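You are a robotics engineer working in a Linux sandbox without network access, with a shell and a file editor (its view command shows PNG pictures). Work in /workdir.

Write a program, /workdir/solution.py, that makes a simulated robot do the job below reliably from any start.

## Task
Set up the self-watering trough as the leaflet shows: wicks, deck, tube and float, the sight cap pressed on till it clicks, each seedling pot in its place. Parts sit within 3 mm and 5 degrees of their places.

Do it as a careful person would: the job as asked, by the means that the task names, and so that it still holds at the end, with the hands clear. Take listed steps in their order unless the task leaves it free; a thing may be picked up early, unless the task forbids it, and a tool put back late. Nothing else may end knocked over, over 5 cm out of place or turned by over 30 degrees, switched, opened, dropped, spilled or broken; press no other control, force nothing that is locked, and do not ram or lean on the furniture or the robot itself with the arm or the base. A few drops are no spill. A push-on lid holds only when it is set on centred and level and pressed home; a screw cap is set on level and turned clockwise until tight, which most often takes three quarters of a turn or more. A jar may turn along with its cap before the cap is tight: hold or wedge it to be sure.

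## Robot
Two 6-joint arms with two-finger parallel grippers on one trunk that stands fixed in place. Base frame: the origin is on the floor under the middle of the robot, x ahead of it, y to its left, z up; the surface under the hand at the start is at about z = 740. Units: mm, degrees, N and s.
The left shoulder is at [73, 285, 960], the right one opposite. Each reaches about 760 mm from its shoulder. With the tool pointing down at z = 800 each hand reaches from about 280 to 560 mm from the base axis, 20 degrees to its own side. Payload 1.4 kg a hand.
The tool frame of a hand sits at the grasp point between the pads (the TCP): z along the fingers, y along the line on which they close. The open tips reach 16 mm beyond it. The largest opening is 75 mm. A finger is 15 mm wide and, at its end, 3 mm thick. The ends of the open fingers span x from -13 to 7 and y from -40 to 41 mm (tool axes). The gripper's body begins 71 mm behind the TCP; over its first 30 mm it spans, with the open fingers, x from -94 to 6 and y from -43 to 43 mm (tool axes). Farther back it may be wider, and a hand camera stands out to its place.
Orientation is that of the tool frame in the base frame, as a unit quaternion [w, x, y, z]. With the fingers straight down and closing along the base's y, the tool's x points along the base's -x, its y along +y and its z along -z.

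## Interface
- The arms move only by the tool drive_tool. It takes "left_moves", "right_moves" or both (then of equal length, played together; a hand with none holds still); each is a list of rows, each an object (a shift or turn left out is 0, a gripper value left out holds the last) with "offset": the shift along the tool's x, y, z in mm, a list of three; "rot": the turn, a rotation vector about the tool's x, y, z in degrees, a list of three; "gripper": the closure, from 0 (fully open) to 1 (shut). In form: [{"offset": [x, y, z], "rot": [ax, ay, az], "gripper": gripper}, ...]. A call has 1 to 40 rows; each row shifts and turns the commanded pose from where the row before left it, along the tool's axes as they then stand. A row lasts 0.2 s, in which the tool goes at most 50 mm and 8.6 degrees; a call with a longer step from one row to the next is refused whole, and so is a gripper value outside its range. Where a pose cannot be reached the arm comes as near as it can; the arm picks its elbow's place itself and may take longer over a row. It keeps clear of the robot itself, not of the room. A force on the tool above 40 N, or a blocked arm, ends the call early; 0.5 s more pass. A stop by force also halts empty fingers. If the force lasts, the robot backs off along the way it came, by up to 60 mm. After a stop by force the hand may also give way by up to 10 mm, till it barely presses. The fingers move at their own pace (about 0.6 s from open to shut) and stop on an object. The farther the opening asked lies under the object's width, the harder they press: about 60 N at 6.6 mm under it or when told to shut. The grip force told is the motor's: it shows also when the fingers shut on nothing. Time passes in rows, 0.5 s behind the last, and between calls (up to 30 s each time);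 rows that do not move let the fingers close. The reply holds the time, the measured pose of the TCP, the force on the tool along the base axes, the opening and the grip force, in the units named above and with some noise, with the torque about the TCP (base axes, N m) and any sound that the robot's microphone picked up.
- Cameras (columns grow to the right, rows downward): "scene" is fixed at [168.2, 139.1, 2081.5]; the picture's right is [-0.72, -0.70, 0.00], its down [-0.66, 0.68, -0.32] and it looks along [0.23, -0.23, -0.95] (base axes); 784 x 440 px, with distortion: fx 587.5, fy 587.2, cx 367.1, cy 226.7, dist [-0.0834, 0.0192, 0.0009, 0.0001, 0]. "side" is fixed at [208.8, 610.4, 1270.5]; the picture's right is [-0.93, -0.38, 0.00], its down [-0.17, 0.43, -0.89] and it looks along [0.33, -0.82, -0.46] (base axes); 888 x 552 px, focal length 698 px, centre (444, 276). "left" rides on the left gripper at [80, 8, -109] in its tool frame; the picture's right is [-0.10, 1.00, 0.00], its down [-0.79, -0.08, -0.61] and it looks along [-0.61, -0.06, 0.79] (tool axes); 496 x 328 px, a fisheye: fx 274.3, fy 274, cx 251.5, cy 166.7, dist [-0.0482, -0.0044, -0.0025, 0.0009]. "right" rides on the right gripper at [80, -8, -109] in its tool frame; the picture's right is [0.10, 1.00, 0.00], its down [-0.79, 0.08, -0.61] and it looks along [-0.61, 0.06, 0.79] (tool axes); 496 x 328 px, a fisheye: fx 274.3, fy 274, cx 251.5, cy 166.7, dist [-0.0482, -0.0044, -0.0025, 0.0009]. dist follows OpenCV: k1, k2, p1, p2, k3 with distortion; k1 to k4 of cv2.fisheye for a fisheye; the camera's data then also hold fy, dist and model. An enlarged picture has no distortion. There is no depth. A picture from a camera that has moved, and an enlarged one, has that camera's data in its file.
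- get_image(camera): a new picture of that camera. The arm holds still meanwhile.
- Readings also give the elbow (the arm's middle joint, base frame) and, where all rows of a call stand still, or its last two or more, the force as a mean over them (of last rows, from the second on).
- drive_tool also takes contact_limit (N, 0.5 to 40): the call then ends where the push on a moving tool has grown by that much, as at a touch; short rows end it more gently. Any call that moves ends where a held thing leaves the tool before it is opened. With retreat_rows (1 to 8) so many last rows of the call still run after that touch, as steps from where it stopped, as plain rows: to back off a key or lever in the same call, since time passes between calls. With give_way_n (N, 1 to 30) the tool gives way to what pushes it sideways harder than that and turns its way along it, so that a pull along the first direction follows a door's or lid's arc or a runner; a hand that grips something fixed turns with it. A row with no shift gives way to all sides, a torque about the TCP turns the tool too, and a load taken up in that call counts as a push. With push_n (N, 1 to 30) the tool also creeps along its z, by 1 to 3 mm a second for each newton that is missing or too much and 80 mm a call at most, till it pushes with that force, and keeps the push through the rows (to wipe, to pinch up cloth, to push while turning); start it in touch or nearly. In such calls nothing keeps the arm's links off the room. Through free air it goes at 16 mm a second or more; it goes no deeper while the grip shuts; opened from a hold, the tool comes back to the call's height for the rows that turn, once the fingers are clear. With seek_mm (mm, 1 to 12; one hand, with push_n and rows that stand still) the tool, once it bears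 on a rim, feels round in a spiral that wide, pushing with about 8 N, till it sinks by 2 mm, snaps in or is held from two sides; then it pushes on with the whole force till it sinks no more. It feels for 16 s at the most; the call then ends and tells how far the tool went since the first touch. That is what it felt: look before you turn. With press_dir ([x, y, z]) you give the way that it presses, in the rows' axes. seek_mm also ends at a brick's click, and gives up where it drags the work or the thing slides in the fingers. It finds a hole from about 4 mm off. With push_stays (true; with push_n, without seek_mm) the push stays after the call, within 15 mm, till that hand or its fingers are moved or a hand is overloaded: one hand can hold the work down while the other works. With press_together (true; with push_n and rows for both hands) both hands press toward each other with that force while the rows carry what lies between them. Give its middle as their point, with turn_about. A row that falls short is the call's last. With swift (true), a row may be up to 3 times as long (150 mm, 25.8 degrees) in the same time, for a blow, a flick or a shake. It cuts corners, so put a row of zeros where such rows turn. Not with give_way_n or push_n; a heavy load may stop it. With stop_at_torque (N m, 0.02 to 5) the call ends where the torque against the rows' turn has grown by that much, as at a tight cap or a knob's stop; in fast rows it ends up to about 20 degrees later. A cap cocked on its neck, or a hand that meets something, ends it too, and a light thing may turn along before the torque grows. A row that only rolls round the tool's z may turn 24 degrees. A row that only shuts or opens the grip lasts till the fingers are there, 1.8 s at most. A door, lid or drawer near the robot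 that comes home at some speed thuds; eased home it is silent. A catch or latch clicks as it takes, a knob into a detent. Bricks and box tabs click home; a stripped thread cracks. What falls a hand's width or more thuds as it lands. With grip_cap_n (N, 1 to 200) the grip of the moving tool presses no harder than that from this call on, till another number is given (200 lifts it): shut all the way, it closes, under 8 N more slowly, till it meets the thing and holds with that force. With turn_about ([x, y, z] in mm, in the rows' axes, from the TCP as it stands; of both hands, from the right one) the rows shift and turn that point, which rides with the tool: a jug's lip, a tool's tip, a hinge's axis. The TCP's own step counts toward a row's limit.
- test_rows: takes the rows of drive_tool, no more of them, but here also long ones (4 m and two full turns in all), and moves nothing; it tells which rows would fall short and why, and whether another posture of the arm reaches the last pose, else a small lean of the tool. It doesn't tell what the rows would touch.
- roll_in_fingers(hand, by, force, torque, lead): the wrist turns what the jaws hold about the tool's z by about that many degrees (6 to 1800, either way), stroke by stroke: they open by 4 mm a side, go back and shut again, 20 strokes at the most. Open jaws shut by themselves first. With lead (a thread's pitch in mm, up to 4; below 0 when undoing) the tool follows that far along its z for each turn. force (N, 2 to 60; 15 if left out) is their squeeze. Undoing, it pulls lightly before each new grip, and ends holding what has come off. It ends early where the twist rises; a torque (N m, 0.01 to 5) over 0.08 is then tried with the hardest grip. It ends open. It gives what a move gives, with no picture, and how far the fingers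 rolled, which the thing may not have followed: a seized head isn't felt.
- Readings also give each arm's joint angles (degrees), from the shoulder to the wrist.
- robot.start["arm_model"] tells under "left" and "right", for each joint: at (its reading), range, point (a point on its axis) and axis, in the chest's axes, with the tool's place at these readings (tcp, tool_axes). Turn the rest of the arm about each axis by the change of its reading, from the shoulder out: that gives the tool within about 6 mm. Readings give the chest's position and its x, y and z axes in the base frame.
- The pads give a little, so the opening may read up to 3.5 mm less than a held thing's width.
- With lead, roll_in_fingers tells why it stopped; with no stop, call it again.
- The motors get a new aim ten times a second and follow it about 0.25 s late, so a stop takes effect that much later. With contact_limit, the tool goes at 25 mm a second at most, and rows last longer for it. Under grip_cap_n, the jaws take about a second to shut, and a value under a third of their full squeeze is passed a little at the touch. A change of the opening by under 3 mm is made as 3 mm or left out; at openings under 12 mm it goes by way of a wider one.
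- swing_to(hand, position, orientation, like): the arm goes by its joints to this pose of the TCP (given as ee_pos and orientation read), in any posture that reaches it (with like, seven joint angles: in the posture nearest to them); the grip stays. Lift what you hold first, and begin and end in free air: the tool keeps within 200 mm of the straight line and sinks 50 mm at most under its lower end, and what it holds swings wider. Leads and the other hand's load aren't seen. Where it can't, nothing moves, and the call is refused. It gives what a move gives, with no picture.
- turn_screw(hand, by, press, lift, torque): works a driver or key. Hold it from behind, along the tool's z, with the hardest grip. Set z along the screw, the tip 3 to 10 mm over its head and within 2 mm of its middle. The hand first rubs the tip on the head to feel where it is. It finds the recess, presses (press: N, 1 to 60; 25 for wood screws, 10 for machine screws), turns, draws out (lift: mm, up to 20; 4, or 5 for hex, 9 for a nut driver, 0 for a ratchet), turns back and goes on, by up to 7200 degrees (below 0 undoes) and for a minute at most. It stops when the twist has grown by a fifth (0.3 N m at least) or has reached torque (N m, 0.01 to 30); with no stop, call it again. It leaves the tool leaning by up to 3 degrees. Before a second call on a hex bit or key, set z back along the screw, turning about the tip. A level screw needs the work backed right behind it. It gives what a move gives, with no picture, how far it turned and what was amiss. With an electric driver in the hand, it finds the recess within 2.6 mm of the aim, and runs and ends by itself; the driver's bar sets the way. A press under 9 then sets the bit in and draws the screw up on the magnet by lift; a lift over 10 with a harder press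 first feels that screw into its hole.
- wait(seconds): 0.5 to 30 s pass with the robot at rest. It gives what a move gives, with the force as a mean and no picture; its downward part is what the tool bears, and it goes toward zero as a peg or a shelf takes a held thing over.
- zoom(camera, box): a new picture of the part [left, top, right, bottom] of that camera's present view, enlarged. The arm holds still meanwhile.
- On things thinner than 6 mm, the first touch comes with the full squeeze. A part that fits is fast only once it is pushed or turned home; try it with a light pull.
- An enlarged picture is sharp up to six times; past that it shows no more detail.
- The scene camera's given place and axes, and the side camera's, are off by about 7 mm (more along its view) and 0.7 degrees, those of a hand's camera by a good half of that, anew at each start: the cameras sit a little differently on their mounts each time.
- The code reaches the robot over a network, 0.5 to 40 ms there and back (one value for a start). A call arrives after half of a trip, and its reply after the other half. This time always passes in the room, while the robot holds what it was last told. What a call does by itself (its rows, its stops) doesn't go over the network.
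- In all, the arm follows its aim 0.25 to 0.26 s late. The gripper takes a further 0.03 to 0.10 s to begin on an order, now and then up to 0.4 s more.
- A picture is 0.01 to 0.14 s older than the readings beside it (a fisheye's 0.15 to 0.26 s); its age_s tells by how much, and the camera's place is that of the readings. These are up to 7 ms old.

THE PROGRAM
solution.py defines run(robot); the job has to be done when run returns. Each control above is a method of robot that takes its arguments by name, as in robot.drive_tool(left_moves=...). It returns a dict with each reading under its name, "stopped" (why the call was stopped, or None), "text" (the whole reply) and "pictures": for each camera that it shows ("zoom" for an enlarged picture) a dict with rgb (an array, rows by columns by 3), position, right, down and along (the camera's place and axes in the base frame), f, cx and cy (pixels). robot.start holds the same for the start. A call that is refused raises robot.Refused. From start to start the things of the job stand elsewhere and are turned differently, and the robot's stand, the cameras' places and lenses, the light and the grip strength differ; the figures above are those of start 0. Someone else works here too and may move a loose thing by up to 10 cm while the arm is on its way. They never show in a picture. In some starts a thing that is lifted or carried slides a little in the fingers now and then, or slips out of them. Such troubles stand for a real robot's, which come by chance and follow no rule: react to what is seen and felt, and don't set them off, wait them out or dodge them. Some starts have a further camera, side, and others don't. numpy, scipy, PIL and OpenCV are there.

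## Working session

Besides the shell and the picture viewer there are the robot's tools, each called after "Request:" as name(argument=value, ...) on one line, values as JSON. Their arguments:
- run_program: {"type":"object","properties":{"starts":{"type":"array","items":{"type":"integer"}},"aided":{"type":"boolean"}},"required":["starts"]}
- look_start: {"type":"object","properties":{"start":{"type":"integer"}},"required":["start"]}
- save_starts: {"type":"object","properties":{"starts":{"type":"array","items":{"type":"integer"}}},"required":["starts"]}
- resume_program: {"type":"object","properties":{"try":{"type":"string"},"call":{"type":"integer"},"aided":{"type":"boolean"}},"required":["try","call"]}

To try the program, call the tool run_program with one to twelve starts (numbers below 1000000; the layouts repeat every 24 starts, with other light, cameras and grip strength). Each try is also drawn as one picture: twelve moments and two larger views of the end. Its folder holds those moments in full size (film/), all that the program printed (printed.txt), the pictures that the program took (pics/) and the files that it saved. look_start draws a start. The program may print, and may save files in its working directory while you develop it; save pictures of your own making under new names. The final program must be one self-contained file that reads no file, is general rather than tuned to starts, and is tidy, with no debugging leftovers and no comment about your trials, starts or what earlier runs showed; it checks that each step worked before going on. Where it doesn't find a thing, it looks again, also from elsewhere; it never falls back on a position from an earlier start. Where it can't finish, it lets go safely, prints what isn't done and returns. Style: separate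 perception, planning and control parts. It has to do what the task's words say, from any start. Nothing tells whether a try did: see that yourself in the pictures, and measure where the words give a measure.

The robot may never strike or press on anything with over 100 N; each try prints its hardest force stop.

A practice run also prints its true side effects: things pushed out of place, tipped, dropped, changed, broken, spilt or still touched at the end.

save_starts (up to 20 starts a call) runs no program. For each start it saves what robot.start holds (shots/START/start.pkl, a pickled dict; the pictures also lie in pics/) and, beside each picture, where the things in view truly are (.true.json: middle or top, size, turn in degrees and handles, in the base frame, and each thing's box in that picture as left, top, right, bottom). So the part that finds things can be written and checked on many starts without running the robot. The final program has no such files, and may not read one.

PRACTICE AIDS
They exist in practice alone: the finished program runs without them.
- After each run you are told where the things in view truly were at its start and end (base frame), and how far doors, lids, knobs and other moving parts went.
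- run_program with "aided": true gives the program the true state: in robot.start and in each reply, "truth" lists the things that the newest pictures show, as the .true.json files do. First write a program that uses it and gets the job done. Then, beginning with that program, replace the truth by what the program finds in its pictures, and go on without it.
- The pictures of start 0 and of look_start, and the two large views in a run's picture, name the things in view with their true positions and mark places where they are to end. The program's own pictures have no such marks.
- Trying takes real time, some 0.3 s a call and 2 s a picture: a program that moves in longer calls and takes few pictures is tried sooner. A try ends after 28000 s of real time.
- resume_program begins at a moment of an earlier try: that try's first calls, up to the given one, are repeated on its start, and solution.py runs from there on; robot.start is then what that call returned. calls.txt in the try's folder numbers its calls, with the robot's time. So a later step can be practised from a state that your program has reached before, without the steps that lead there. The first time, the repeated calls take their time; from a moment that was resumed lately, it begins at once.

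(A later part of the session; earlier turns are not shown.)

```bash
cd /workdir && sed -n 235,600p runs/025_start4/out.txt | grep -v "settle" | cut -c1-190
```

```text
  m68 c146 trough/loose True n237 found 0.85 score 0.57 sur 1 d [1.09 0.54 0.85] lean 0.2 at [548. -74. 740.]
  m- c146 wick/held None
   look_in c146 -> None rel [ 0.34 -1.55 14.9 ] off 1.60 lean 0.2
   lower c147 -> True to 4 w0 rel [ 0.47 -0.21  4.98] off 0.51 lean 0.2 F [ 0.3 -1.4  0.5]
release [c147 335s] F [ 0.3 -1.4  0.5]
  m69 c151 trough/loose True n150 found 0.87 score 0.59 sur 5 d [0.92 1.01 3.07] lean 0.4 at [547. -73. 741.]
  m70 c151 wick/seated True n37 found 0.97 score 0.67 sur 1 d [ 0.59  0.19 -0.17] lean 0.2 at [545.  26. 749.]
   sits c151 -> True wick rel [ 0.46  0.23 -0.04] off 0.51 lean 0.2
CHECKPOINT 151 advance
approach [c151 338s] deck left az -96 tilt 40 at [420. 214. 764.] -> az 2 tilt 40 at [541. -73. 814.] seat
  m71 c153 deck/loose True n224 found 1.00 score 0.70 sur 3 d [-5.61 -1.59  0.97] lean 0.5 at [416. 208. 740.]
take [c153 342s] deck left az -96 tilt 40 at [417. 215. 764.] w 12 play 7.0
  m72 c155 deck/loose True n224 found 1.00 score 0.70 sur 1 d [-2.06 -0.96 -0.45] lean 0.3 at [416. 208. 740.]
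  m73 c159 deck/loose True n221 found 0.96 score 0.67 sur 1 d [-0.25 -1.18 -0.14] lean 0.1 at [416. 207. 740.]
   take c162 -> None gap 11.5 slip [ 0.    0.36  0.48 -0.02 -0.    0.  ]
CHECKPOINT 162 advance
insert [c163 356s] az 2 tilt 39 at [542. -74. 836.] drop 0 gap 11.5
  m74 c164 deck/held True n223 found 0.99 score 0.72 sur 17 d [-1.04  0.03 -4.27] lean 0.3 at [548. -73. 809.]
  m75 c165 trough/loose True n44 found 1.00 score 0.70 sur 3 d [1.67 0.81 2.59] lean 0.6 at [549. -71. 741.]
  m76 c169 trough/loose True n35 found 0.83 score 0.59 sur 6 d [2.   0.51 4.36] lean 0.4 at [549. -71. 741.]
  m77 c169 deck/held True n223 found 0.96 score 0.72 sur 0 d [ 0.01  0.04 -0.11] lean 0.0 at [547. -71. 802.]
   look_in c169 -> None rel [-2.05 -0.16 11.75] off 2.58 lean 0.4
  m78 c171 trough/loose True n72 found 0.90 score 0.71 sur 0 d [0.15 0.16 0.47] lean 0.1 at [549. -71. 741.]
  m79 c171 deck/held True n223 found 0.96 score 0.71 sur 0 d [ 0.01  0.04 -0.01] lean 0.0 at [549. -71. 807.]
   look_in c171 -> None rel [ 0.04 -0.16 16.87] off 0.39 lean 0.3
   lower c172 -> True to 6 w0 rel [-0.7   0.1   7.32] off 0.86 lean 0.1 F [ 0.3 -0.8  0. ]
   lower c173 -> True to 0 w0 rel [-0.85  0.4  -0.03] off 1.13 lean 0.1 F [-0.6 -0.9  0.3]
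release [c173 367s] F [-0.6 -0.9  0.3]
  m80 c177 trough/loose True n126 found 0.66 score 0.49 sur 11 d [-0.45  0.69 -6.08] lean 0.5 at [549. -71. 741.]
  m81 c177 deck/seated True n187 found 0.84 score 0.58 sur 157 d [ 2.45 -0.41  8.27] lean 0.3 at [552. -72. 799.]
   sits c177 -> False deck rel [ 2.43 -0.43  8.08] off 3.53 lean 0.3
  m82 c179 trough/loose True n101 found 0.93 score 0.66 sur 31 d [-1.36 -7.06 -6.19] lean 0.7 at [548. -77. 741.]
  m83 c179 deck/seated True n123 found 0.78 score 0.44 sur 105 d [ 2.79 -0.62  6.06] lean 1.2 at [550. -77. 796.]
   sits c179 -> False deck rel [ 2.86 -2.04  5.07] off 3.85 lean 1.1
  m84 c181 trough/loose True n144 found 0.58 score 0.43 sur 5 d [ 2.05  1.79 -2.06] lean 0.3 at [549. -73. 740.]
  m85 c181 deck/seated True n143 found 0.91 score 0.64 sur 120 d [ 2.24 -1.93  6.93] lean 0.1 at [552. -75. 797.]
   sits c181 -> False deck rel [ 2.12 -1.91  6.83] off 3.38 lean 0.1
!! Looking again: the deck doesn't sit right
CHECKPOINT 181 advance
survey [c182 382s] 
   survey c186 -> None ['deck']
  m86 c188 trough/loose False n282 found 0.27 score 0.22 sur 2 d [-3.22  4.32 -4.49] lean 0.7 at [549. -73. 740.]
  m87 c188 parts block/loose True n66 found 1.00 score 0.60 sur 4 d [-2.44  0.98  3.75] lean 0.5 at [371. -58. 740.]
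  m88 c188 sight cap/loose True n121 found 0.66 score 0.37 sur 1 d [ 1.2  -1.18 -0.42] lean 0.6 at [ 466. -125.  757.]
   search c188 -> True deck round [549.52 -72.87 740.  ] at [552.6  -71.3  801.22] axis [0.01 0.01 1.  ]
approach [c188 402s] deck right az 2 tilt 22 at [549. -71. 817.] -> az 3 tilt 22 at [546. -73. 816.] seat
  m89 c191 trough/loose True n91 found 0.71 score 0.54 sur 62 d [17.86 14.69 -8.14] lean 0.7 at [573. -58. 740.]
  m90 c191 parts block/loose True n26 found 1.00 score 0.48 sur 4 d [ 5.88 -0.92 -1.89] lean 0.6 at [372. -57. 740.]
  m91 c191 sight cap/loose True n121 found 0.68 score 0.31 sur 17 d [2.88 2.53 2.62] lean 0.8 at [ 470. -123.  757.]
  m92 c191 deck/loose True n196 found 0.89 score 0.67 sur 13 d [0.92 1.18 5.14] lean 2.2 at [555. -70. 796.]
take [c191 413s] deck right az 2 tilt 27 at [552. -70. 821.] w 12 play 7.0
  m93 c193 deck/loose True n198 found 0.75 score 0.59 sur 1 d [-0.02 -0.46 -1.29] lean 0.2 at [555. -70. 796.]
  m94 c195 deck/loose True n186 found 0.66 score 0.52 sur 3 d [-0.68  0.7  -1.84] lean 0.2 at [556. -70. 796.]
   take c197 -> None gap 11.5 slip [-0.    0.43  1.95  0.33  0.   -0.  ]
CHECKPOINT 197 advance
insert [c198 422s] az 2 tilt 28 at [563. -62. 835.] drop 0 gap 11.5
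  m95 c199 deck/held True n221 found 0.95 score 0.71 sur 2 d [-0.44  0.07  0.04] lean 2.4 at [567. -61. 812.]
  m96 c200 trough/loose True n163 found 0.77 score 0.49 sur 72 d [-12.33  -7.85   4.29] lean 0.3 at [553. -69. 740.]
  m97 c204 trough/loose True n30 found 0.83 score 0.58 sur 3 d [ 2.03 -3.36  1.7 ] lean 0.4 at [553. -71. 740.]
  m98 c204 deck/held True n221 found 0.91 score 0.68 sur 0 d [ 0.09  0.04 -0.04] lean 0.2 at [551. -68. 803.]
   look_in c204 -> None rel [-2.75  2.89 13.14] off 4.09 lean 0.5
  m99 c206 trough/loose True n24 found 1.00 score 0.71 sur 2 d [ 0.41 -0.22  0.98] lean 0.2 at [553. -71. 740.]
  m100 c206 deck/held True n221 found 0.94 score 0.69 sur 0 d [-0.    0.03 -0.01] lean 0.1 at [552. -71. 803.]
   look_in c206 -> None rel [-1.28 -0.12 12.91] off 1.80 lean 0.6
   lower c207 -> True to 6 w0 rel [-0.52  1.16  4.98] off 1.35 lean 0.2 F [-2.2 -1.  -0.7]
   lower c208 -> True to 0 w0 rel [0.4  1.03 2.6 ] off 1.14 lean 0.1 F [-1.5 -0.6  0.1]
release [c208 434s] F [-1.5 -0.6  0.1]
  m101 c212 trough/loose True n68 found 0.66 score 0.55 sur 2 d [-3.18 -4.01 -0.83] lean 0.8 at [553. -72. 740.]
  m102 c212 deck/seated True n115 found 0.91 score 0.61 sur 137 d [5.59 5.88 5.01] lean 0.3 at [558. -68. 796.]
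   sits c212 -> False deck rel [4.68 2.57 6.52] off 5.70 lean 0.4
  m103 c214 trough/loose True n161 found 0.57 score 0.44 sur 8 d [-4.24  7.31 -1.51] lean 0.3 at [553. -69. 740.]
  m104 c214 deck/seated True n176 found 0.84 score 0.48 sur 126 d [ 5.52 -4.19  5.29] lean 0.5 at [558. -73. 794.]
   sits c214 -> False deck rel [ 5.19 -3.82  4.35] off 6.48 lean 0.4
  m105 c216 trough/loose True n160 found 0.59 score 0.44 sur 4 d [-1.96  3.49 -2.74] lean 0.2 at [553. -69. 740.]
  m106 c216 deck/seated True n176 found 0.83 score 0.48 sur 137 d [ 3.77 -3.18  6.92] lean 0.7 at [557. -71. 795.]
   sits c216 -> False deck rel [ 4.15 -2.81  5.51] off 5.39 lean 0.5
!! Looking again: the deck doesn't sit right
CHECKPOINT 216 advance
survey [c217 451s] 
   survey c221 -> None ['deck']
  m107 c223 trough/loose False n282 found 0.25 score 0.21 sur 2 d [-4.81  0.44 -3.66] lean 0.5 at [553. -68. 740.]
  m108 c223 parts block/loose True n66 found 1.00 score 0.60 sur 4 d [-2.91  1.22  3.54] lean 0.5 at [373. -57. 740.]
  m109 c223 sight cap/loose True n121 found 0.65 score 0.37 sur 2 d [-1.39 -1.24 -1.18] lean 0.6 at [ 470. -124.  756.]
   search c223 -> True deck round [552.96 -68.3  740.  ] at [555.68 -70.7  802.88] axis [-0.    0.01  1.  ]
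approach [c223 474s] deck right az 2 tilt 22 at [552. -71. 818.] -> az 3 tilt 22 at [550. -69. 815.] seat
  m110 c227 trough/loose True n93 found 0.73 score 0.55 sur 60 d [18.34  8.2  -4.68] lean 0.5 at [575. -61. 739.]
  m- c227 parts block/loose None
  m111 c227 sight cap/loose True n119 found 0.72 score 0.34 sur 16 d [ 5.61 -1.96  2.85] lean 0.8 at [ 473. -124.  757.]
  m112 c227 deck/loose True n210 found 0.79 score 0.62 sur 8 d [1.36 0.02 3.34] lean 1.8 at [558. -70. 796.]
take [c227 488s] deck right az 2 tilt 28 at [554. -70. 821.] w 12 play 7.0
  m113 c229 deck/loose True n206 found 0.83 score 0.64 sur 2 d [-1.62 -1.44 -2.23] lean 0.6 at [558. -70. 796.]
  m114 c235 deck/loose True n183 found 0.77 score 0.59 sur 5 d [-2.39 -0.1  -1.91] lean 0.3 at [558. -70. 796.]
   take c238 -> None gap 11.5 slip [ 0.    1.73  3.54  0.63 -0.   -0.  ]
CHECKPOINT 238 advance
insert [c239 501s] az 3 tilt 28 at [562. -61. 830.] drop 0 gap 11.5
  m115 c240 deck/held True n221 found 0.94 score 0.70 sur 4 d [-1.34 -0.03 -1.  ] lean 1.6 at [566. -61. 808.]
  m116 c241 trough/loose True n138 found 0.68 score 0.47 sur 88 d [-13.59  -9.78   5.37] lean 0.2 at [554. -71. 739.]
  m117 c245 trough/loose True n21 found 0.95 score 0.70 sur 6 d [ 3.14 -0.57  4.28] lean 0.9 at [554. -71. 739.]
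  m118 c245 deck/held True n221 found 0.90 score 0.67 sur 1 d [ 0.05  0.03 -0.13] lean 0.3 at [552. -71. 799.]
   look_in c245 -> None rel [-2.07  0.83  9.83] off 2.49 lean 1.0
  m119 c248 trough/loose True n48 found 0.88 score 0.57 sur 1 d [ 0.63 -0.68  1.23] lean 0.2 at [554. -71. 739.]
  m120 c248 deck/held True n221 found 0.94 score 0.68 sur 0 d [ 0.07  0.03 -0.01] lean 0.2 at [553. -72. 804.]
   look_in c248 -> None rel [-0.65 -0.24 14.82] off 1.25 lean 0.3
   lower c249 -> True to 6 w0 rel [0.45 0.14 7.3 ] off 0.54 lean 0.2 F [0.  0.4 0.6]
   lower c250 -> False to 0 w0 rel [1.21 0.06 3.18] off 1.35 lean 0.4 F [1.  0.2 0. ]
release [c250 516s] F [1.  0.2 0. ]
  m121 c254 trough/loose True n69 found 0.70 score 0.56 sur 2 d [-2.35 -4.76 -1.15] lean 0.8 at [554. -72. 739.]
  m122 c254 deck/seated True n113 found 0.91 score 0.62 sur 129 d [5.58 4.9  4.96] lean 0.4 at [559. -69. 795.]
   sits c254 -> False deck rel [4.75 2.2  6.28] off 5.73 lean 0.4
  m123 c256 trough/loose True n148 found 0.59 score 0.44 sur 4 d [ 0.07 -0.51 -2.88] lean 0.4 at [554. -71. 739.]
  m124 c256 deck/seated True n177 found 0.85 score 0.49 sur 142 d [2.63 2.49 7.61] lean 0.7 at [557. -69. 795.]
   sits c256 -> False deck rel [2.99 2.08 6.08] off 4.37 lean 0.5
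  m125 c258 trough/loose True n172 found 0.56 score 0.42 sur 4 d [-1.99  4.93 -1.84] lean 0.4 at [554. -71. 739.]
  m126 c258 deck/seated True n176 found 0.82 score 0.59 sur 139 d [ 3.11 -2.96  7.33] lean 0.8 at [557. -73. 796.]
   sits c258 -> False deck rel [ 3.1  -2.77  7.08] off 4.65 lean 0.7
!! Looking again: the deck doesn't sit right
CHECKPOINT 258 advance
survey [c259 533s] 
   survey c263 -> None ['deck']
  m127 c265 trough/loose False n345 found 0.28 score 0.21 sur 2 d [-4.21  2.5  -2.33] lean 0.4 at [554. -71. 739.]
  m128 c265 parts block/loose True n21 found 1.00 score 0.59 sur 0 d [-1.45 -0.39 -0.2 ] lean 0.1 at [376. -57. 740.]
  m129 c265 sight cap/loose True n160 found 0.83 score 0.43 sur 2 d [-1.87 -1.34  1.06] lean 0.3 at [ 471. -125.  757.]
   search c265 -> True deck round [553.97 -70.66 740.  ] at [557.66 -71.61 801.67] axis [ 0.01 -0.01  1.  ]
approach [c265 556s] deck right az 3 tilt 21 at [554. -72. 817.] -> az 3 tilt 22 at [550. -71. 814.] seat
  m130 c267 trough/loose True n151 found 0.61 score 0.47 sur 1 d [-0.87  3.44 -0.41] lean 0.4 at [553. -70. 739.]
  m131 c267 parts block/loose True n24 found 1.00 score 0.48 sur 0 d [-0.42  0.31  0.12] lean 0.0 at [376. -57. 740.]
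  m132 c267 sight cap/loose True n119 found 0.82 score 0.40 sur 4 d [ 1.47 -2.31  1.29] lean 0.2 at [ 473. -125.  757.]
  m133 c267 deck/loose True n174 found 0.88 score 0.69 sur 6 d [ 1.05 -1.04 -0.11] lean 2.5 at [559. -72. 792.]
take [c267 563s] deck right az 3 tilt 26 at [556. -73. 817.] w 12 play 7.0
  m134 c269 deck/loose True n176 found 0.77 score 0.61 sur 5 d [-2.04  0.35  0.27] lean 0.6 at [559. -72. 792.]
  m135 c274 deck/loose True n145 found 0.82 score 0.63 sur 8 d [-3.22  2.37  0.21] lean 0.4 at [559. -72. 792.]
   take c278 -> None gap 11.5 slip [ 0.   -0.16 -0.52 -0.21 -0.   -0.  ]
CHECKPOINT 278 advance
insert [c279 576s] az 3 tilt 29 at [549. -69. 838.] drop 0 gap 11.5
  m136 c280 deck/held True n221 found 0.96 score 0.72 sur 3 d [-0.53  0.08  0.96] lean 2.4 at [552. -68. 814.]
  m137 c281 trough/loose True n106 found 0.85 score 0.61 sur 6 d [ 4.26 -2.19  3.91] lean 1.0 at [552. -68. 738.]
  m138 c283 trough/loose True n32 found 0.84 score 0.61 sur 5 d [ 4.19 -2.76  1.61] lean 0.5 at [553. -69. 738.]
  m139 c283 deck/held True n221 found 0.95 score 0.70 sur 0 d [ 0.09  0.01 -0.05] lean 0.1 at [549. -66. 803.]
   look_in c283 -> None rel [-3.45  2.97 14.42] off 4.81 lean 0.3
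  m140 c286 trough/loose True n23 found 1.00 score 0.74 sur 2 d [2.11 0.98 1.28] lean 0.5 at [553. -69. 738.]
  m141 c286 deck/held True n221 found 0.93 score 0.70 sur 0 d [0.02 0.   0.01] lean 0.1 at [551. -70. 802.]
   look_in c286 -> None rel [-2.02 -0.91 13.52] off 2.82 lean 0.6
  m142 c289 trough/loose True n28 found 1.00 score 0.69 sur 0 d [0.22 0.78 0.31] lean 0.1 at [553. -68. 738.]
  m143 c289 deck/held True n221 found 0.92 score 0.69 sur 0 d [ 0.01  0.02 -0.01] lean 0.0 at [552. -70. 802.]
   look_in c289 -> None rel [-0.92 -1.18 13.6 ] off 1.54 lean 0.3
   lower c290 -> False to 6 w0 rel [ 0.94 -0.58  9.34] off 1.25 lean 0.3 F [0.5 0.8 0.8]
  m144 c291 trough/loose True n52 found 1.00 score 0.74 sur 1 d [1.21 0.21 1.46] lean 0.3 at [553. -69. 738.]
  m145 c291 deck/held True n221 found 0.90 score 0.69 sur 1 d [ 0.04  0.01 -0.21] lean 0.4 at [553. -69. 797.]
   look_in c291 -> None rel [ 0.01 -0.67  8.12] off 0.90 lean 0.1
   lower c292 -> True to 5 w2.0 rel [ 0.51 -0.25  5.91] off 0.56 lean 0.4 F [-4.1 -1.  -1. ]
   lower c293 -> False to 0 w0 rel [1.76 0.77 3.81] off 2.12 lean 0.4 F [0.2 0.5 0.3]
release [c293 601s] F [0.2 0.5 0.3]
  m146 c297 trough/loose True n65 found 0.71 score 0.57 sur 2 d [-2.33  3.54  0.41] lean 0.5 at [553. -68. 738.]
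  m147 c297 deck/seated True n117 found 0.92 score 0.55 sur 98 d [ 7.31 -2.42  2.73] lean 0.2 at [560. -70. 790.]
   sits c297 -> False deck rel [ 7.16 -0.89  2.02] off 7.50 lean 0.3
  m148 c299 trough/loose True n163 found 0.58 score 0.45 sur 8 d [-0.76  5.42 -2.39] lean 0.1 at [553. -68. 738.]
  m149 c299 deck/seated True n176 found 0.79 score 0.46 sur 115 d [ 5.42 -3.62  5.17] lean 0.4 at [558. -72. 793.]
   sits c299 -> False deck rel [ 5.15 -3.34  4.22] off 6.22 lean 0.3
  m150 c301 trough/loose True n161 found 0.59 score 0.45 sur 5 d [ 0.25  2.25 -2.93] lean 0.1 at [553. -68. 738.]
  m151 c301 deck/seated True n176 found 0.81 score 0.47 sur 140 d [ 3.86 -2.69  7.03] lean 0.8 at [557. -70. 794.]
   sits c301 -> False deck rel [ 4.25 -2.37  5.63] off 5.34 lean 0.6
!! Looking again: the deck doesn't sit right
CHECKPOINT 301 advance
survey [c302 618s] 
   survey c306 -> None ['deck']
  m152 c308 trough/loose False n282 found 0.26 score 0.21 sur 1 d [-1.96  0.3  -2.39] lean 0.2 at [553. -68. 738.]
  m153 c308 parts block/loose True n68 found 1.00 score 0.60 sur 3 d [-3.11  0.52  2.94] lean 0.5 at [376. -56. 741.]
  m154 c308 sight cap/loose True n121 found 0.69 score 0.38 sur 1 d [-0.48  0.11 -0.96] lean 0.3 at [ 472. -124.  757.]
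   search c308 -> True deck round [553.11 -68.12 740.  ] at [557.12 -70.2  803.8 ] axis [-0.    0.01  1.  ]
approach [c308 642s] deck right az 2 tilt 22 at [553. -70. 819.] -> az 3 tilt 22 at [550. -68. 814.] seat
  m155 c312 trough/loose True n157 found 0.67 score 0.49 sur 6 d [ 4.45 -4.61  3.27] lean 0.4 at [554. -69. 738.]
  m156 c312 parts block/loose False n14 found 0.00 score 0.00 sur 0 d [0. 0. 0.] lean 0.0 at [376. -56. 741.]
  m157 c312 sight cap/loose True n119 found 0.80 score 0.39 sur 11 d [-4.28  2.67 -0.67] lean 1.2 at [ 470. -123.  757.]
  m158 c312 deck/loose True n143 found 0.92 score 0.74 sur 9 d [-0.84  1.36 -4.15] lean 0.7 at [556. -69. 789.]
take [c312 656s] deck right az 3 tilt 22 at [552. -69. 815.] w 12 play 7.0
  m159 c314 deck/loose True n158 found 0.94 score 0.77 sur 3 d [ 1.91 -0.26  3.08] lean 0.6 at [556. -69. 789.]
  m160 c317 deck/loose True n171 found 0.95 score 0.77 sur 2 d [-0.33  1.06  1.64] lean 0.2 at [556. -69. 790.]
   take c320 -> None gap 11.5 slip [-0.   -0.14  0.24 -0.05  0.    0.  ]
CHECKPOINT 320 advance
insert [c321 667s] az 3 tilt 21 at [551. -71. 836.] drop 0 gap 11.5
  m161 c322 deck/held True n221 found 0.94 score 0.70 sur 0 d [0.27 0.12 0.42] lean 0.4 at [554. -70. 812.]
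  m162 c323 trough/loose True n112 found 0.87 score 0.59 sur 1 d [ 1.13 -1.    1.54] lean 0.4 at [556. -70. 739.]
  m163 c326 trough/loose True n21 found 1.00 score 0.72 sur 1 d [1.6  0.34 0.53] lean 0.4 at [555. -71. 739.]
  m164 c326 deck/held True n221 found 0.90 score 0.66 sur 0 d [ 0.11  0.08 -0.1 ] lean 0.1 at [553. -71. 802.]
   look_in c326 -> None rel [-2.15  0.   13.23] off 2.61 lean 0.4
  m165 c330 trough/loose True n102 found 0.78 score 0.53 sur 1 d [ 0.83 -0.01  1.23] lean 0.2 at [555. -71. 739.]
  m166 c330 deck/held True n221 found 0.90 score 0.67 sur 0 d [ 0.11  0.01 -0.08] lean 0.0 at [556. -70. 805.]
   look_in c330 -> None rel [ 0.89  0.92 16.52] off 1.37 lean 0.2
   lower c331 -> True to 6 w0 rel [ 0.49 -0.24  7.41] off 0.68 lean 0.2 F [ 0.1  0.3 -0.5]
   lower c332 -> True to 0 w0 rel [ 0.25 -1.    1.5 ] off 1.05 lean 0.3 F [ 0.3  1.  -1.8]
release [c332 681s] F [ 0.3  1.  -1.8]
  m167 c336 trough/loose True n65 found 0.86 score 0.53 sur 1 d [2.41 1.53 0.3 ] lean 0.4 at [555. -71. 739.]
  m168 c336 deck/seated True n127 found 0.99 score 0.76 sur 8 d [-0.28 -1.26  1.77] lean 0.2 at [555. -72. 790.]
   sits c336 -> True deck rel [ 0.02 -1.07  1.14] off 1.20 lean 0.1
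CHECKPOINT 336 advance
approach [c336 688s] tube right az 0 tilt 35 at [ 644. -267.  806.] -> az 10 tilt 35 at [ 554. -171.  818.] seat
  m- c338 deck/seated None
  m169 c338 tube/loose True n115 found 0.89 score 0.65 sur 1 d [ 0.01 -2.32 -1.47] lean 0.7 at [ 652. -267.  740.]
take [c338 692s] tube right az 0 tilt 35 at [ 646. -267.  806.] w 24 play 7.0
  m170 c340 tube/loose True n117 found 0.99 score 0.69 sur 0 d [-0.73  0.07 -0.28] lean 0.2 at [ 651. -267.  740.]
  m171 c343 tube/loose True n117 found 0.97 score 0.70 sur 1 d [-0.4   0.79 -0.41] lean 0.1 at [ 651. -267.  740.]
   take c345 -> None gap 23.0 slip [ 2.51 -0.    4.1  -0.   -0.57  0.32]
CHECKPOINT 345 advance
insert [c347 704s] az 10 tilt 33 at [ 550. -172.  865.] drop 4 gap 23.0
  m172 c348 tube/held True n95 found 0.96 score 0.76 sur 0 d [-0.7  -0.34 -0.14] lean 0.2 at [ 556. -171.  803.]
  m173 c349 deck/seated True n121 found 0.93 score 0.76 sur 0 d [ 0.95 -0.55 -0.84] lean 0.0 at [556. -71. 790.]
  m174 c351 deck/seated True n31 found 1.00 score 0.82 sur 3 d [-1.03 -1.14  0.4 ] lean 0.2 at [555. -72. 790.]
  m175 c351 tube/held True n74 found 0.95 score 0.75 sur 0 d [ 0.57  0.12 -0.17] lean 0.1 at [ 561. -169.  795.]
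   look_in c351 -> None rel [ 1.42  0.86 46.55] off 1.69 lean 0.1
   lower c352 -> False to 39.6 w0 rel [ 5.84  0.69 45.16] off 5.86 lean 1.0 F [ 1.  -0.1  3.1]
  m176 c353 deck/seated True n46 found 1.00 score 0.85 sur 0 d [-0.2  -0.43 -0.8 ] lean 0.1 at [555. -72. 790.]
  m177 c353 tube/held True n87 found 0.95 score 0.73 sur 0 d [-0.07  0.03 -0.07] lean 0.2 at [ 566. -168.  794.]
   look_in c353 -> None rel [ 6.13  1.11 45.71] off 6.23 lean 1.0
   lower c354 -> False to 38.6 w2.0 rel [ 7.05  0.64 45.69] off 7.07 lean 1.6 F [-1.6  0.   0.8]
  m178 c355 deck/seated True n52 found 1.00 score 0.75 sur 3 d [ 0.97  0.81 -0.65] lean 0.2 at [556. -71. 790.]
  m179 c355 tube/held True n87 found 0.98 score 0.74 sur 0 d [-0.    0.06 -0.05] lean 0.1 at [ 566. -169.  795.]
   look_in c355 -> None rel [ 5.97 -0.03 46.65] off 5.99 lean 1.4
  m180 c360 deck/seated True n44 found 1.00 score 0.75 sur 2 d [ 0.62  1.14 -0.13] lean 0.3 at [556. -71. 790.]
  m181 c360 tube/held True n76 found 0.97 score 0.75 sur 0 d [ 0.31  0.16 -0.07] lean 0.1 at [ 559. -171.  795.]
   look_in c360 -> None rel [-1.02 -1.95 47.  ] off 2.02 lean 0.4
  m182 c364 deck/seated True n46 found 1.00 score 0.75 sur 1 d [-0.15  0.7  -0.13] lean 0.2 at [556. -71. 790.]
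  m183 c364 tube/held True n97 found 0.95 score 0.72 sur 0 d [-0.12 -0.06 -0.04] lean 0.2 at [ 559. -169.  796.]
   look_in c364 -> None rel [-0.81 -0.39 48.13] off 0.77 lean 0.5
   lower c365 -> False to 39.6 w0 rel [ 3.96  0.99 45.91] off 4.19 lean 0.9 F [-0.5  0.   2.5]
  m184 c366 deck/seated True n48 found 1.00 score 0.77 sur 2 d [ 0.89  0.33 -0.33] lean 0.3 at [556. -71. 790.]
  m185 c366 tube/held True n84 found 0.99 score 0.75 sur 0 d [-0.01  0.03 -0.03] lean 0.1 at [ 563. -168.  794.]
   look_in c366 -> None rel [ 3.09  0.61 46.21] off 3.27 lean 0.7
   lower c367 -> False to 38.6 w3.0 rel [ 6.72  0.76 46.28] off 6.88 lean 1.6 F [-0.7 -0.6  1.3]
  m186 c368 deck/seated True n53 found 1.00 score 0.83 sur 1 d [-0.18 -0.19  0.52] lean 0.1 at [556. -71. 790.]
  m187 c368 tube/held True n87 found 0.99 score 0.75 sur 0 d [ 0.01 -0.01 -0.04] lean 0.1 at [ 566. -168.  794.]
   look_in c368 -> None rel [ 6.45  0.92 45.88] off 6.62 lean 1.6
  m188 c373 deck/seated True n31 found 1.00 score 0.82 sur 0 d [ 0.22 -0.74  0.19] lean 0.1 at [556. -71. 790.]
  m189 c373 tube/held True n97 found 0.96 score 0.73 sur 0 d [-0.1  -0.08 -0.01] lean 0.2 at [ 560. -168.  797.]
   look_in c373 -> None rel [ 0.2  0.9 48.6] off 1.09 lean 0.0
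   lower c374 -> False to 39.6 w0 rel [ 3.04  1.32 46.04] off 3.45 lean 0.6 F [-0.6 -0.4  0.8]
  m190 c375 deck/seated True n43 found 1.00 score 0.84 sur 0 d [-0.16 -0.88  0.02] lean 0.2 at [556. -71. 790.]
  m191 c375 tube/held True n85 found 0.99 score 0.75 sur 0 d [ 0.07 -0.08 -0.01] lean 0.1 at [ 563. -167.  794.]
   look_in c375 -> None rel [ 3.29  2.26 45.76] off 4.12 lean 0.7
   lower c376 -> False to 38.6 w4.0 rel [ 3.62  2.43 45.71] off 4.49 lean 1.0 F [-0.6 -0.4  1.3]
  m192 c377 deck/seated True n57 found 1.00 score 0.80 sur 3 d [-0.11  1.15 -0.42] lean 0.1 at [556. -71. 790.]
  m193 c377 tube/held True n85 found 0.95 score 0.74 sur 0 d [-0.04  0.01 -0.01] lean 0.1 at [ 563. -167.  794.]
   look_in c377 -> None rel [ 3.42  1.26 46.13] off 3.77 lean 0.9
!! Looking again: the tube doesn't go in
CHECKPOINT 378 advance
survey [c379 786s] 
   survey c383 -> None []
insert [c384 798s] az 20 tilt 35 at [ 551. -170.  870.] drop 4 gap 23.0
  m194 c385 tube/held True n95 found 0.98 score 0.72 sur 0 d [0.02 0.08 0.04] lean 0.2 at [ 558. -168.  808.]
  m195 c386 deck/seated True n143 found 0.97 score 0.74 sur 2 d [-0.15  2.22 -0.73] lean 0.2 at [556. -70. 790.]
  m196 c388 deck/seated True n48 found 1.00 score 0.84 sur 2 d [-1.25 -0.92 -0.23] lean 0.2 at [556. -70. 790.]
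  m197 c388 tube/held True n95 found 0.91 score 0.68 sur 0 d [-0.17 -0.08  0.03] lean 0.1 at [ 562. -167.  798.]
   look_in c388 -> None rel [ 1.66  0.9  49.87] off 2.03 lean 0.1
  m198 c391 deck/seated True n53 found 1.00 score 0.78 sur 1 d [0.01 0.12 0.27] lean 0.2 at [556. -70. 790.]
  m199 c391 tube/held True n97 found 0.94 score 0.70 sur 0 d [-0.06 -0.06 -0.03] lean 0.1 at [ 560. -168.  796.]
   look_in c391 -> None rel [-0.52 -0.18 47.86] off 0.45 lean 0.3
   lower c392 -> False to 39.6 w0 rel [ 3.43  0.97 45.71] off 3.68 lean 0.8 F [-2.3 -1.4  1.4]
  m200 c393 deck/seated True n65 found 1.00 score 0.79 sur 2 d [ 0.2   0.74 -0.65] lean 0.1 at [556. -70. 790.]
  m201 c393 tube/held True n85 found 0.92 score 0.70 sur 0 d [-0.02  0.05 -0.01] lean 0.1 at [ 564. -167.  794.]
   look_in c393 -> None rel [ 3.67  0.42 46.25] off 3.79 lean 0.7
   lower c394 -> False to 38.6 w2.0 rel [ 5.2   0.29 46.07] off 5.29 lean 1.1 F [-0.2 -0.1  2.6]
  m202 c395 deck/seated True n51 found 1.00 score 0.84 sur 1 d [ 0.12 -0.44  0.21] lean 0.1 at [556. -70. 790.]
  m203 c395 tube/held True n86 found 0.92 score 0.70 sur 0 d [-0.04  0.02 -0.01] lean 0.1 at [ 565. -167.  794.]
   look_in c395 -> None rel [ 5.11  0.8  45.85] off 5.27 lean 1.1
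  m204 c400 deck/seated True n41 found 1.00 score 0.83 sur 0 d [ 0.22 -0.17  0.37] lean 0.0 at [556. -70. 790.]
  m205 c400 tube/held True n95 found 0.91 score 0.69 sur 0 d [-0.09 -0.05  0.01] lean 0.0 at [ 561. -168.  798.]
   look_in c400 -> None rel [ 0.87  0.14 49.56] off 1.00 lean 0.1
   lower c401 -> False to 39.6 w0 rel [ 3.01  0.99 45.68] off 3.28 lean 0.6 F [ 0.1 -0.9  3. ]
  m206 c402 deck/seated True n58 found 1.00 score 0.84 sur 1 d [-0.61 -0.14  0.32] lean 0.2 at [556. -70. 790.]
  m207 c402 tube/held True n82 found 0.93 score 0.70 sur 0 d [0.01 0.07 0.04] lean 0.1 at [ 564. -167.  794.]
   look_in c402 -> None rel [ 3.51  0.96 45.59] off 3.73 lean 0.8
   lower c403 -> False to 38.6 w3.0 rel [ 5.23  2.19 45.48] off 5.78 lean 1.2 F [-1.1 -1.4  0.9]
  m208 c404 deck/seated True n61 found 1.00 score 0.84 sur 0 d [-0.07 -0.1  -0.18] lean 0.1 at [556. -70. 790.]
  m209 c404 tube/held True n87 found 0.94 score 0.70 sur 0 d [-0.01 -0.01  0.02] lean 0.0 at [ 566. -165.  794.]
   look_in c404 -> None rel [ 5.33  2.54 45.71] off 6.01 lean 1.3
  m210 c406 deck/seated True n47 found 1.00 score 0.83 sur 1 d [-0.62 -0.17  0.24] lean 0.1 at [556. -70. 790.]
  m211 c406 tube/held True n86 found 0.93 score 0.71 sur 0 d [-0.09 -0.02  0.  ] lean 0.0 at [ 561. -167.  796.]
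   look_in c406 -> None rel [ 0.44  0.44 47.58] off 0.75 lean 0.3
   lower c407 -> False to 39.6 w0 rel [ 1.33  0.9  45.14] off 1.72 lean 0.5 F [-1.6 -0.5  1.9]
  m212 c408 deck/seated True n51 found 1.00 score 0.82 sur 1 d [-0.93  1.23 -0.58] lean 0.1 at [556. -70. 790.]
  m213 c408 tube/held True n74 found 0.92 score 0.70 sur 0 d [ 0.47  0.21 -0.02] lean 0.3 at [ 562. -168.  794.]
   look_in c408 -> None rel [ 1.71 -0.11 45.62] off 1.77 lean 0.5
   lower c409 -> False to 38.6 w4.0 rel [ 3.28  0.6  45.55] off 3.42 lean 1.1 F [-1.8 -0.6  2. ]
  m214 c410 deck/seated True n54 found 1.00 score 0.84 sur 0 d [ 0.08 -0.09 -0.08] lean 0.1 at [556. -70. 790.]
  m215 c410 tube/held True n83 found 0.93 score 0.70 sur 0 d [-0.02  0.01 -0.01] lean 0.0 at [ 564. -167.  794.]
   look_in c410 -> None rel [ 3.41  0.98 45.53] off 3.64 lean 1.1
!! Looking again: the tube doesn't go in
CHECKPOINT 411 advance
survey [c412 870s] 
   survey c416 -> None []
set_down [c417 882s] az -9 tilt 34 at [ 602. -399.  828.] gap 23.0
```

```bash
cd /workdir/dev && OMP_NUM_THREADS=1 python3 vm.py 025_start4 151 165 169 171 177r 177 179r 179 181
```

```text
(no output)
```

View /workdir/v/a.png

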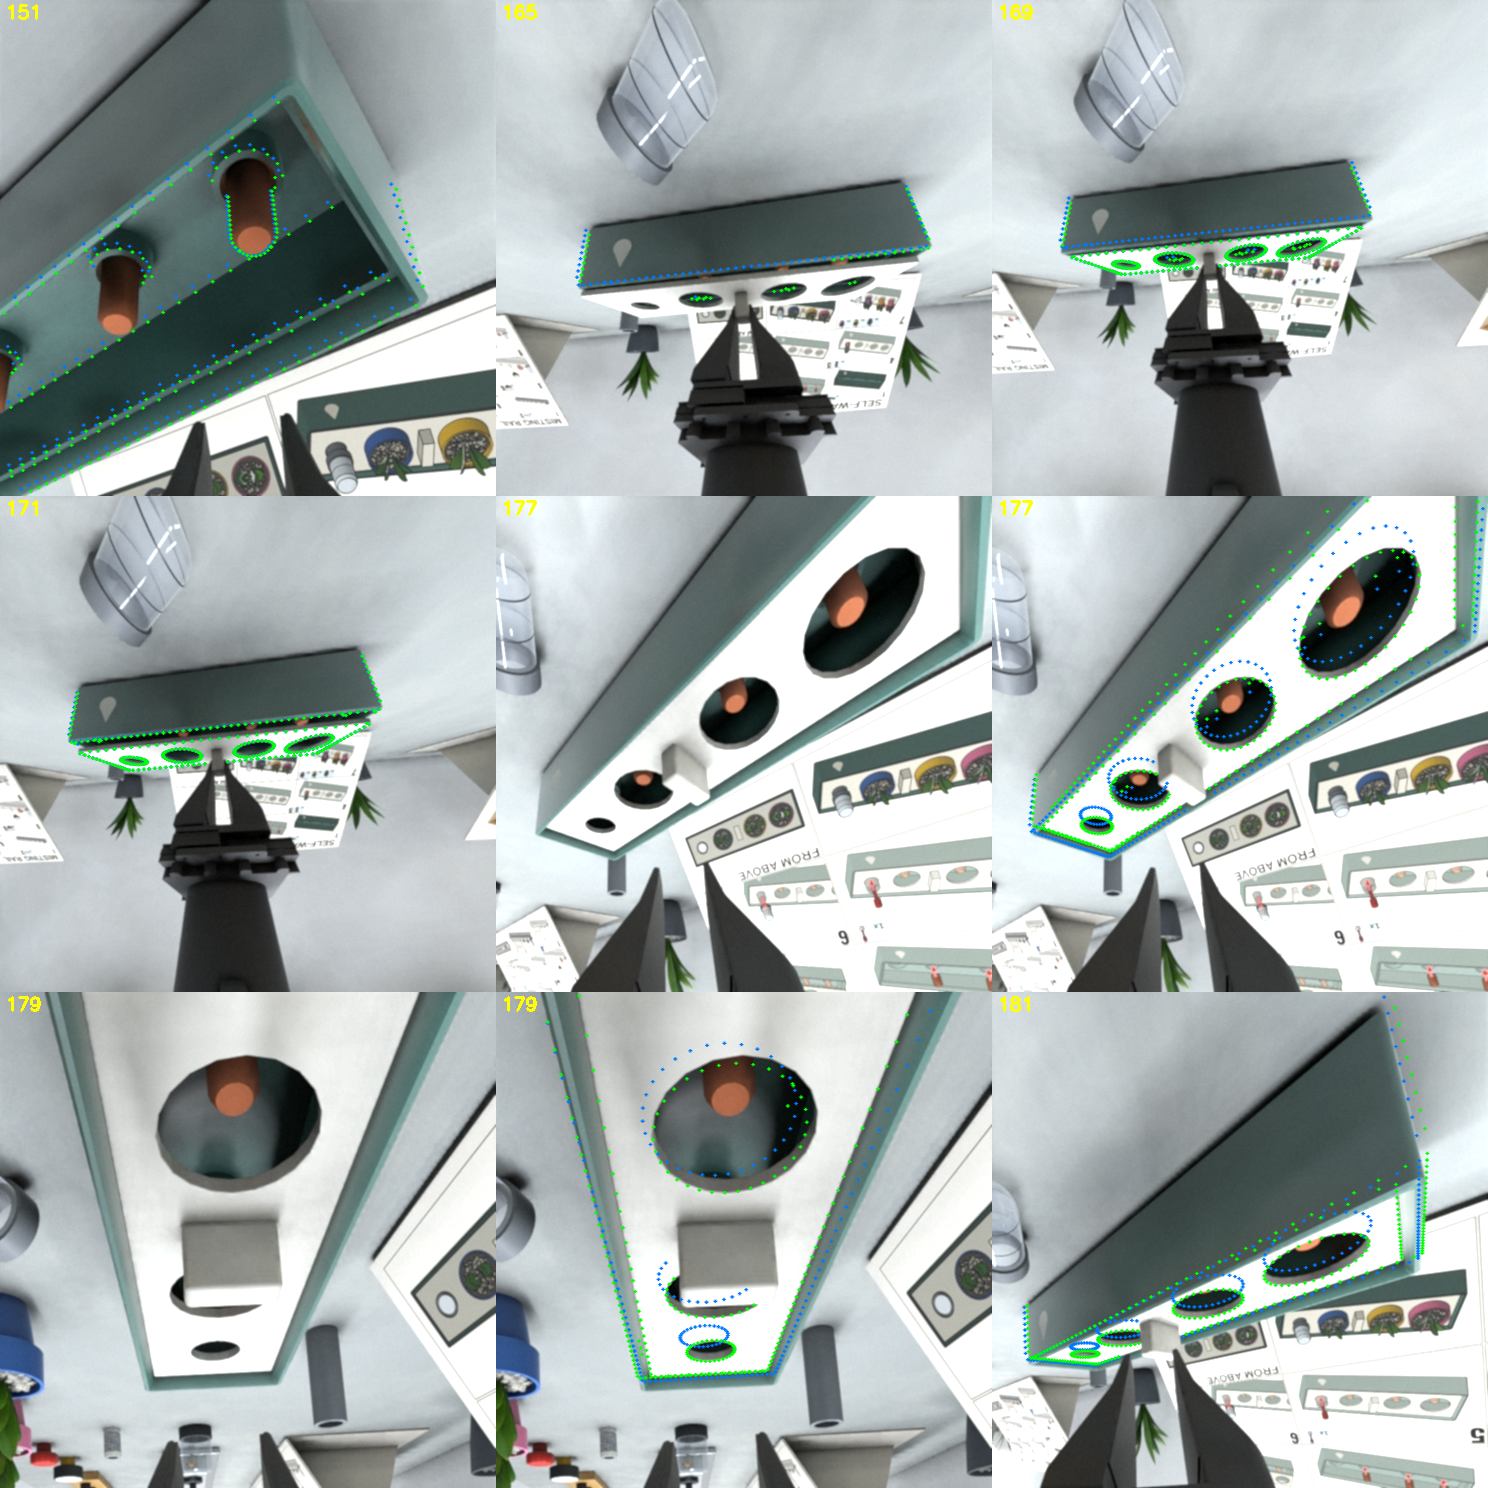

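```bash
cd /workdir && for r in runs/02[45]_*; do echo "== $r"; grep "lower c" $r/out.txt | grep -E "to (39.6|38.6) " | awk '{print $4,$6,$7}' | tr '\n' ';'; echo; grep -c "bear c" $r/out.txt;  grep "lower c" $r/out.txt | grep False | grep -vE "to (39.6|38.6) " | awk '{print $4,$6,$7}' | tr '\n' ';'; echo; done; cat dev/lib.py
```

```text
== runs/024_start1

0

== runs/024_start10
True 39.6 w0;
3
False 6 w0;False 4 w0;False 3 w2.0;False 4 w0;False 3 w3.0;False 4 w0;False 10 w0;
== runs/024_start11
False 39.6 w0;False 38.6 w2.0;False 39.6 w0;False 38.6 w3.0;True 39.6 w0;
3
False 0 w0;False 4 w0;False 3 w2.0;False 24 w0;
== runs/024_start2
False 39.6 w0;False 38.6 w2.0;False 39.6 w0;False 38.6 w3.0;True 39.6 w0;
3
False 4 w0;False 64 w0;False 5 w0;
== runs/024_start4

0

== runs/024_start7
True 39.6 w0;
3
False 6 w0;
== runs/024_start8
False 39.6 w0;False 38.6 w2.0;False 39.6 w0;False 38.6 w3.0;True 39.6 w0;
3
False 4 w0;False 3 w2.0;False 4 w0;False 64 w0;
== runs/024_start9
True 39.6 w0;
5
False 64 w0;
== runs/025_start1
False 39.6 w0;True 38.6 w2.0;
3

== runs/025_start12
False 39.6 w0;True 38.6 w2.0;
3

== runs/025_start13
False 39.6 w0;False 38.6 w2.0;True 39.6 w0;
0
False 0 w0;False 64 w0;
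== runs/025_start4
False 39.6 w0;False 38.6 w2.0;False 39.6 w0;False 38.6 w3.0;False 39.6 w0;False 38.6 w4.0;False 39.6 w0;False 38.6 w2.0;False 39.6 w0;False 38.6 w3.0;False 39.6 w0;False 38.6 w4.0;True 39.6 w0;
3
False 4 w0;False 3 w2.0;False 4 w0;False 0 w0;False 6 w0;False 0 w0;False 24 w0;
import glob,os,sys,pickle,json
_src=''.join(open(f).read() for f in sorted(glob.glob('/workdir/src/*.py')))
open('/tmp/whole.py','w').write(_src)
exec(compile(_src,'/tmp/whole.py','exec'))
np.set_printoptions(precision=2,suppress=True,linewidth=200)
def draw(view,items,scale=1,screens=(),gain=1.0):
    im=np.clip(view.rgb[:,:,::-1]*float(gain),0,255).astype(np.uint8)
    im=cv2.resize(im,None,fx=scale,fy=scale,interpolation=cv2.INTER_CUBIC)
    for shape,T,col in items:
        s=Samples(view,shape,T,screens)
        for p in s.pixels: cv2.circle(im,tuple(np.round(((p+0.5)*scale-0.5)*16).astype(int)),12,col,-1,cv2.LINE_AA,4)
    return im
def grid(ims,n,out='/workdir/v/a.png'):
    h=max(i.shape[0] for i in ims); w=max(i.shape[1] for i in ims)
    ims=[cv2.copyMakeBorder(i,0,h-i.shape[0],0,w-i.shape[1],0) for i in ims]
    while len(ims)%n: ims.append(np.zeros((h,w,3),np.uint8))
    cv2.imwrite(out,np.vstack([np.hstack(ims[i:i+n]) for i in range(0,len(ims),n)]))
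def q2R(q): return Rotation.from_quat([q[1],q[2],q[3],q[0]]).as_matrix()
def adj(T):
    R,t=T[:3,:3],T[:3,3]; K=np.array([[0,-t[2],t[1]],[t[2],0,-t[0]],[-t[1],t[0],0]])
    return np.block([[R,K@R],[np.zeros((3,3)),R]])
```

```bash
cd /workdir && sed -n 1,125p runs/025_start4/out.txt | grep -v settle | cut -c1-170 | head -60; cd dev; cat > /tmp/t.py <<'E'
import sys; sys.path.insert(0,'/workdir/dev')
from vm import *
v=getview('025_start4',22)
for a in (0,3,6,10,15,20,30,45,60):
    T=frame(about(0,180-a),(0,0,250))
    print(a,len(Samples(v,WICK.shape,T,())),len(Samples(v,FLOAT.shape,T,())),len(Samples(v,TUBE.shape,T,())))
E
OMP_NUM_THREADS=1 python3 /tmp/t.py; OMP_NUM_THREADS=1 python3 vm.py 025_start4 20 22 24
```

```text
   find_fingers c2 -> True left
   find_fingers c4 -> True left
   find_fingers c7 -> True right
   find_fingers c9 -> True right
CHECKPOINT 10 advance
survey [c10 11s] 
   survey c14 -> None []
sight [c14 86s] trough
   find_fingers c17 -> True right
  m1 c18 parts block/loose True n41 found 1.00 score 0.61 sur 2 d [ -9.08 -11.     4.75] lean 2.6 at [359. -67. 740.]
  m2 c18 sight cap/loose True n118 found 0.81 score 0.38 sur 1 d [ 1.46 -2.15  0.01] lean 0.1 at [ 452. -139.  755.]
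  m- c18 wick/loose None
  m- c18 wick/loose None
  m3 c18 trough/loose True n351 found 0.87 score 0.56 sur 15 d [ 0.08 -1.87 -7.  ] lean 3.6 at [557. -83. 740.]
CHECKPOINT 18 advance
approach [c18 107s] wick right az -0 tilt 22 at [485. -24. 777.] -> az 20 tilt 22 at [ 554. -124.  786.] seat
  m4 c20 trough/loose True n89 found 0.90 score 0.64 sur 1 d [-2.5  -0.65 -0.58] lean 0.2 at [557. -84. 740.]
  m- c20 deck/loose None
  m- c20 parts block/loose None
  m5 c20 sight cap/loose True n62 found 0.79 score 0.46 sur 8 d [-0.12 -1.36 -0.44] lean 2.3 at [ 469. -134.  755.]
  m- c20 wick/loose None
  m- c20 wick/loose None
sight [c20 111s] wick
  m6 c22 trough/loose True n136 found 0.90 score 0.63 sur 1 d [-0.5  -2.44 -1.02] lean 0.3 at [557. -83. 740.]
  m- c22 deck/loose None
  m- c22 parts block/loose None
  m7 c22 sight cap/loose True n80 found 0.97 score 0.62 sur 1 d [-0.35  0.15  0.85] lean 0.5 at [ 470. -135.  756.]
  m- c22 wick/loose None
  m- c22 wick/loose None
  m8 c24 trough/loose True n124 found 0.86 score 0.58 sur 0 d [-0.86 -0.92 -0.3 ] lean 0.2 at [558. -84. 740.]
  m9 c24 deck/loose True n39 found 1.00 score 0.72 sur 1 d [-0.63  0.52  1.  ] lean 0.2 at [434. 199. 740.]
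  m10 c24 parts block/loose True n26 found 1.00 score 0.56 sur 0 d [-0.06 -0.22  0.01] lean 0.0 at [377. -65. 740.]
  m11 c24 sight cap/loose True n48 found 0.96 score 0.68 sur 3 d [0.16 0.28 0.59] lean 0.8 at [ 470. -135.  756.]
  m- c24 wick/loose None
  m- c24 wick/loose None
!! Looking again: the wick isn't where it was
CHECKPOINT 24 advance
survey [c25 120s] 
   survey c29 -> None []
approach [c29 127s] wick right az -0 tilt 22 at [486. -27. 777.] -> az 20 tilt 22 at [ 555. -127.  786.] seat
  m12 c31 trough/loose True n79 found 0.81 score 0.63 sur 0 d [-1.03 -0.8  -0.47] lean 0.2 at [558. -85. 740.]
  m- c31 deck/loose None
  m- c31 parts block/loose None
  m13 c31 sight cap/loose True n65 found 0.78 score 0.44 sur 4 d [ 0.44 -0.71 -0.8 ] lean 1.1 at [ 470. -135.  756.]
  m- c31 wick/loose None
  m- c31 wick/loose None
sight [c31 133s] wick
  m14 c33 trough/loose True n187 found 0.91 score 0.61 sur 0 d [-1.16 -1.1  -0.15] lean 0.2 at [558. -85. 740.]
  m15 c33 deck/loose True n30 found 1.00 score 0.74 sur 0 d [-0.1  -0.33  0.49] lean 0.2 at [434. 199. 740.]
  m- c33 parts block/loose None
  m- c33 sight cap/loose None
  m- c33 wick/loose None
  m- c33 wick/loose None
  m16 c35 trough/loose True n113 found 0.93 score 0.60 sur 0 d [1.18 0.38 0.96] lean 0.1 at [559. -85. 740.]
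  m- c35 deck/loose None
  m17 c35 parts block/loose True n27 found 1.00 score 0.56 sur 0 d [-0.04  0.76 -0.  ] lean 0.0 at [378. -65. 740.]
  m18 c35 sight cap/loose True n49 found 0.98 score 0.68 sur 3 d [0.55 0.55 0.52] lean 1.0 at [ 471. -134.  756.]
  m- c35 wick/loose None
  m- c35 wick/loose None
!! Looking again: the wick isn't where it was
0 24 24 68
3 32 58 81
6 60 105 103
10 56 133 113
15 56 141 119
20 56 145 115
30 76 173 115
45 68 171 115
60 68 173 115
```

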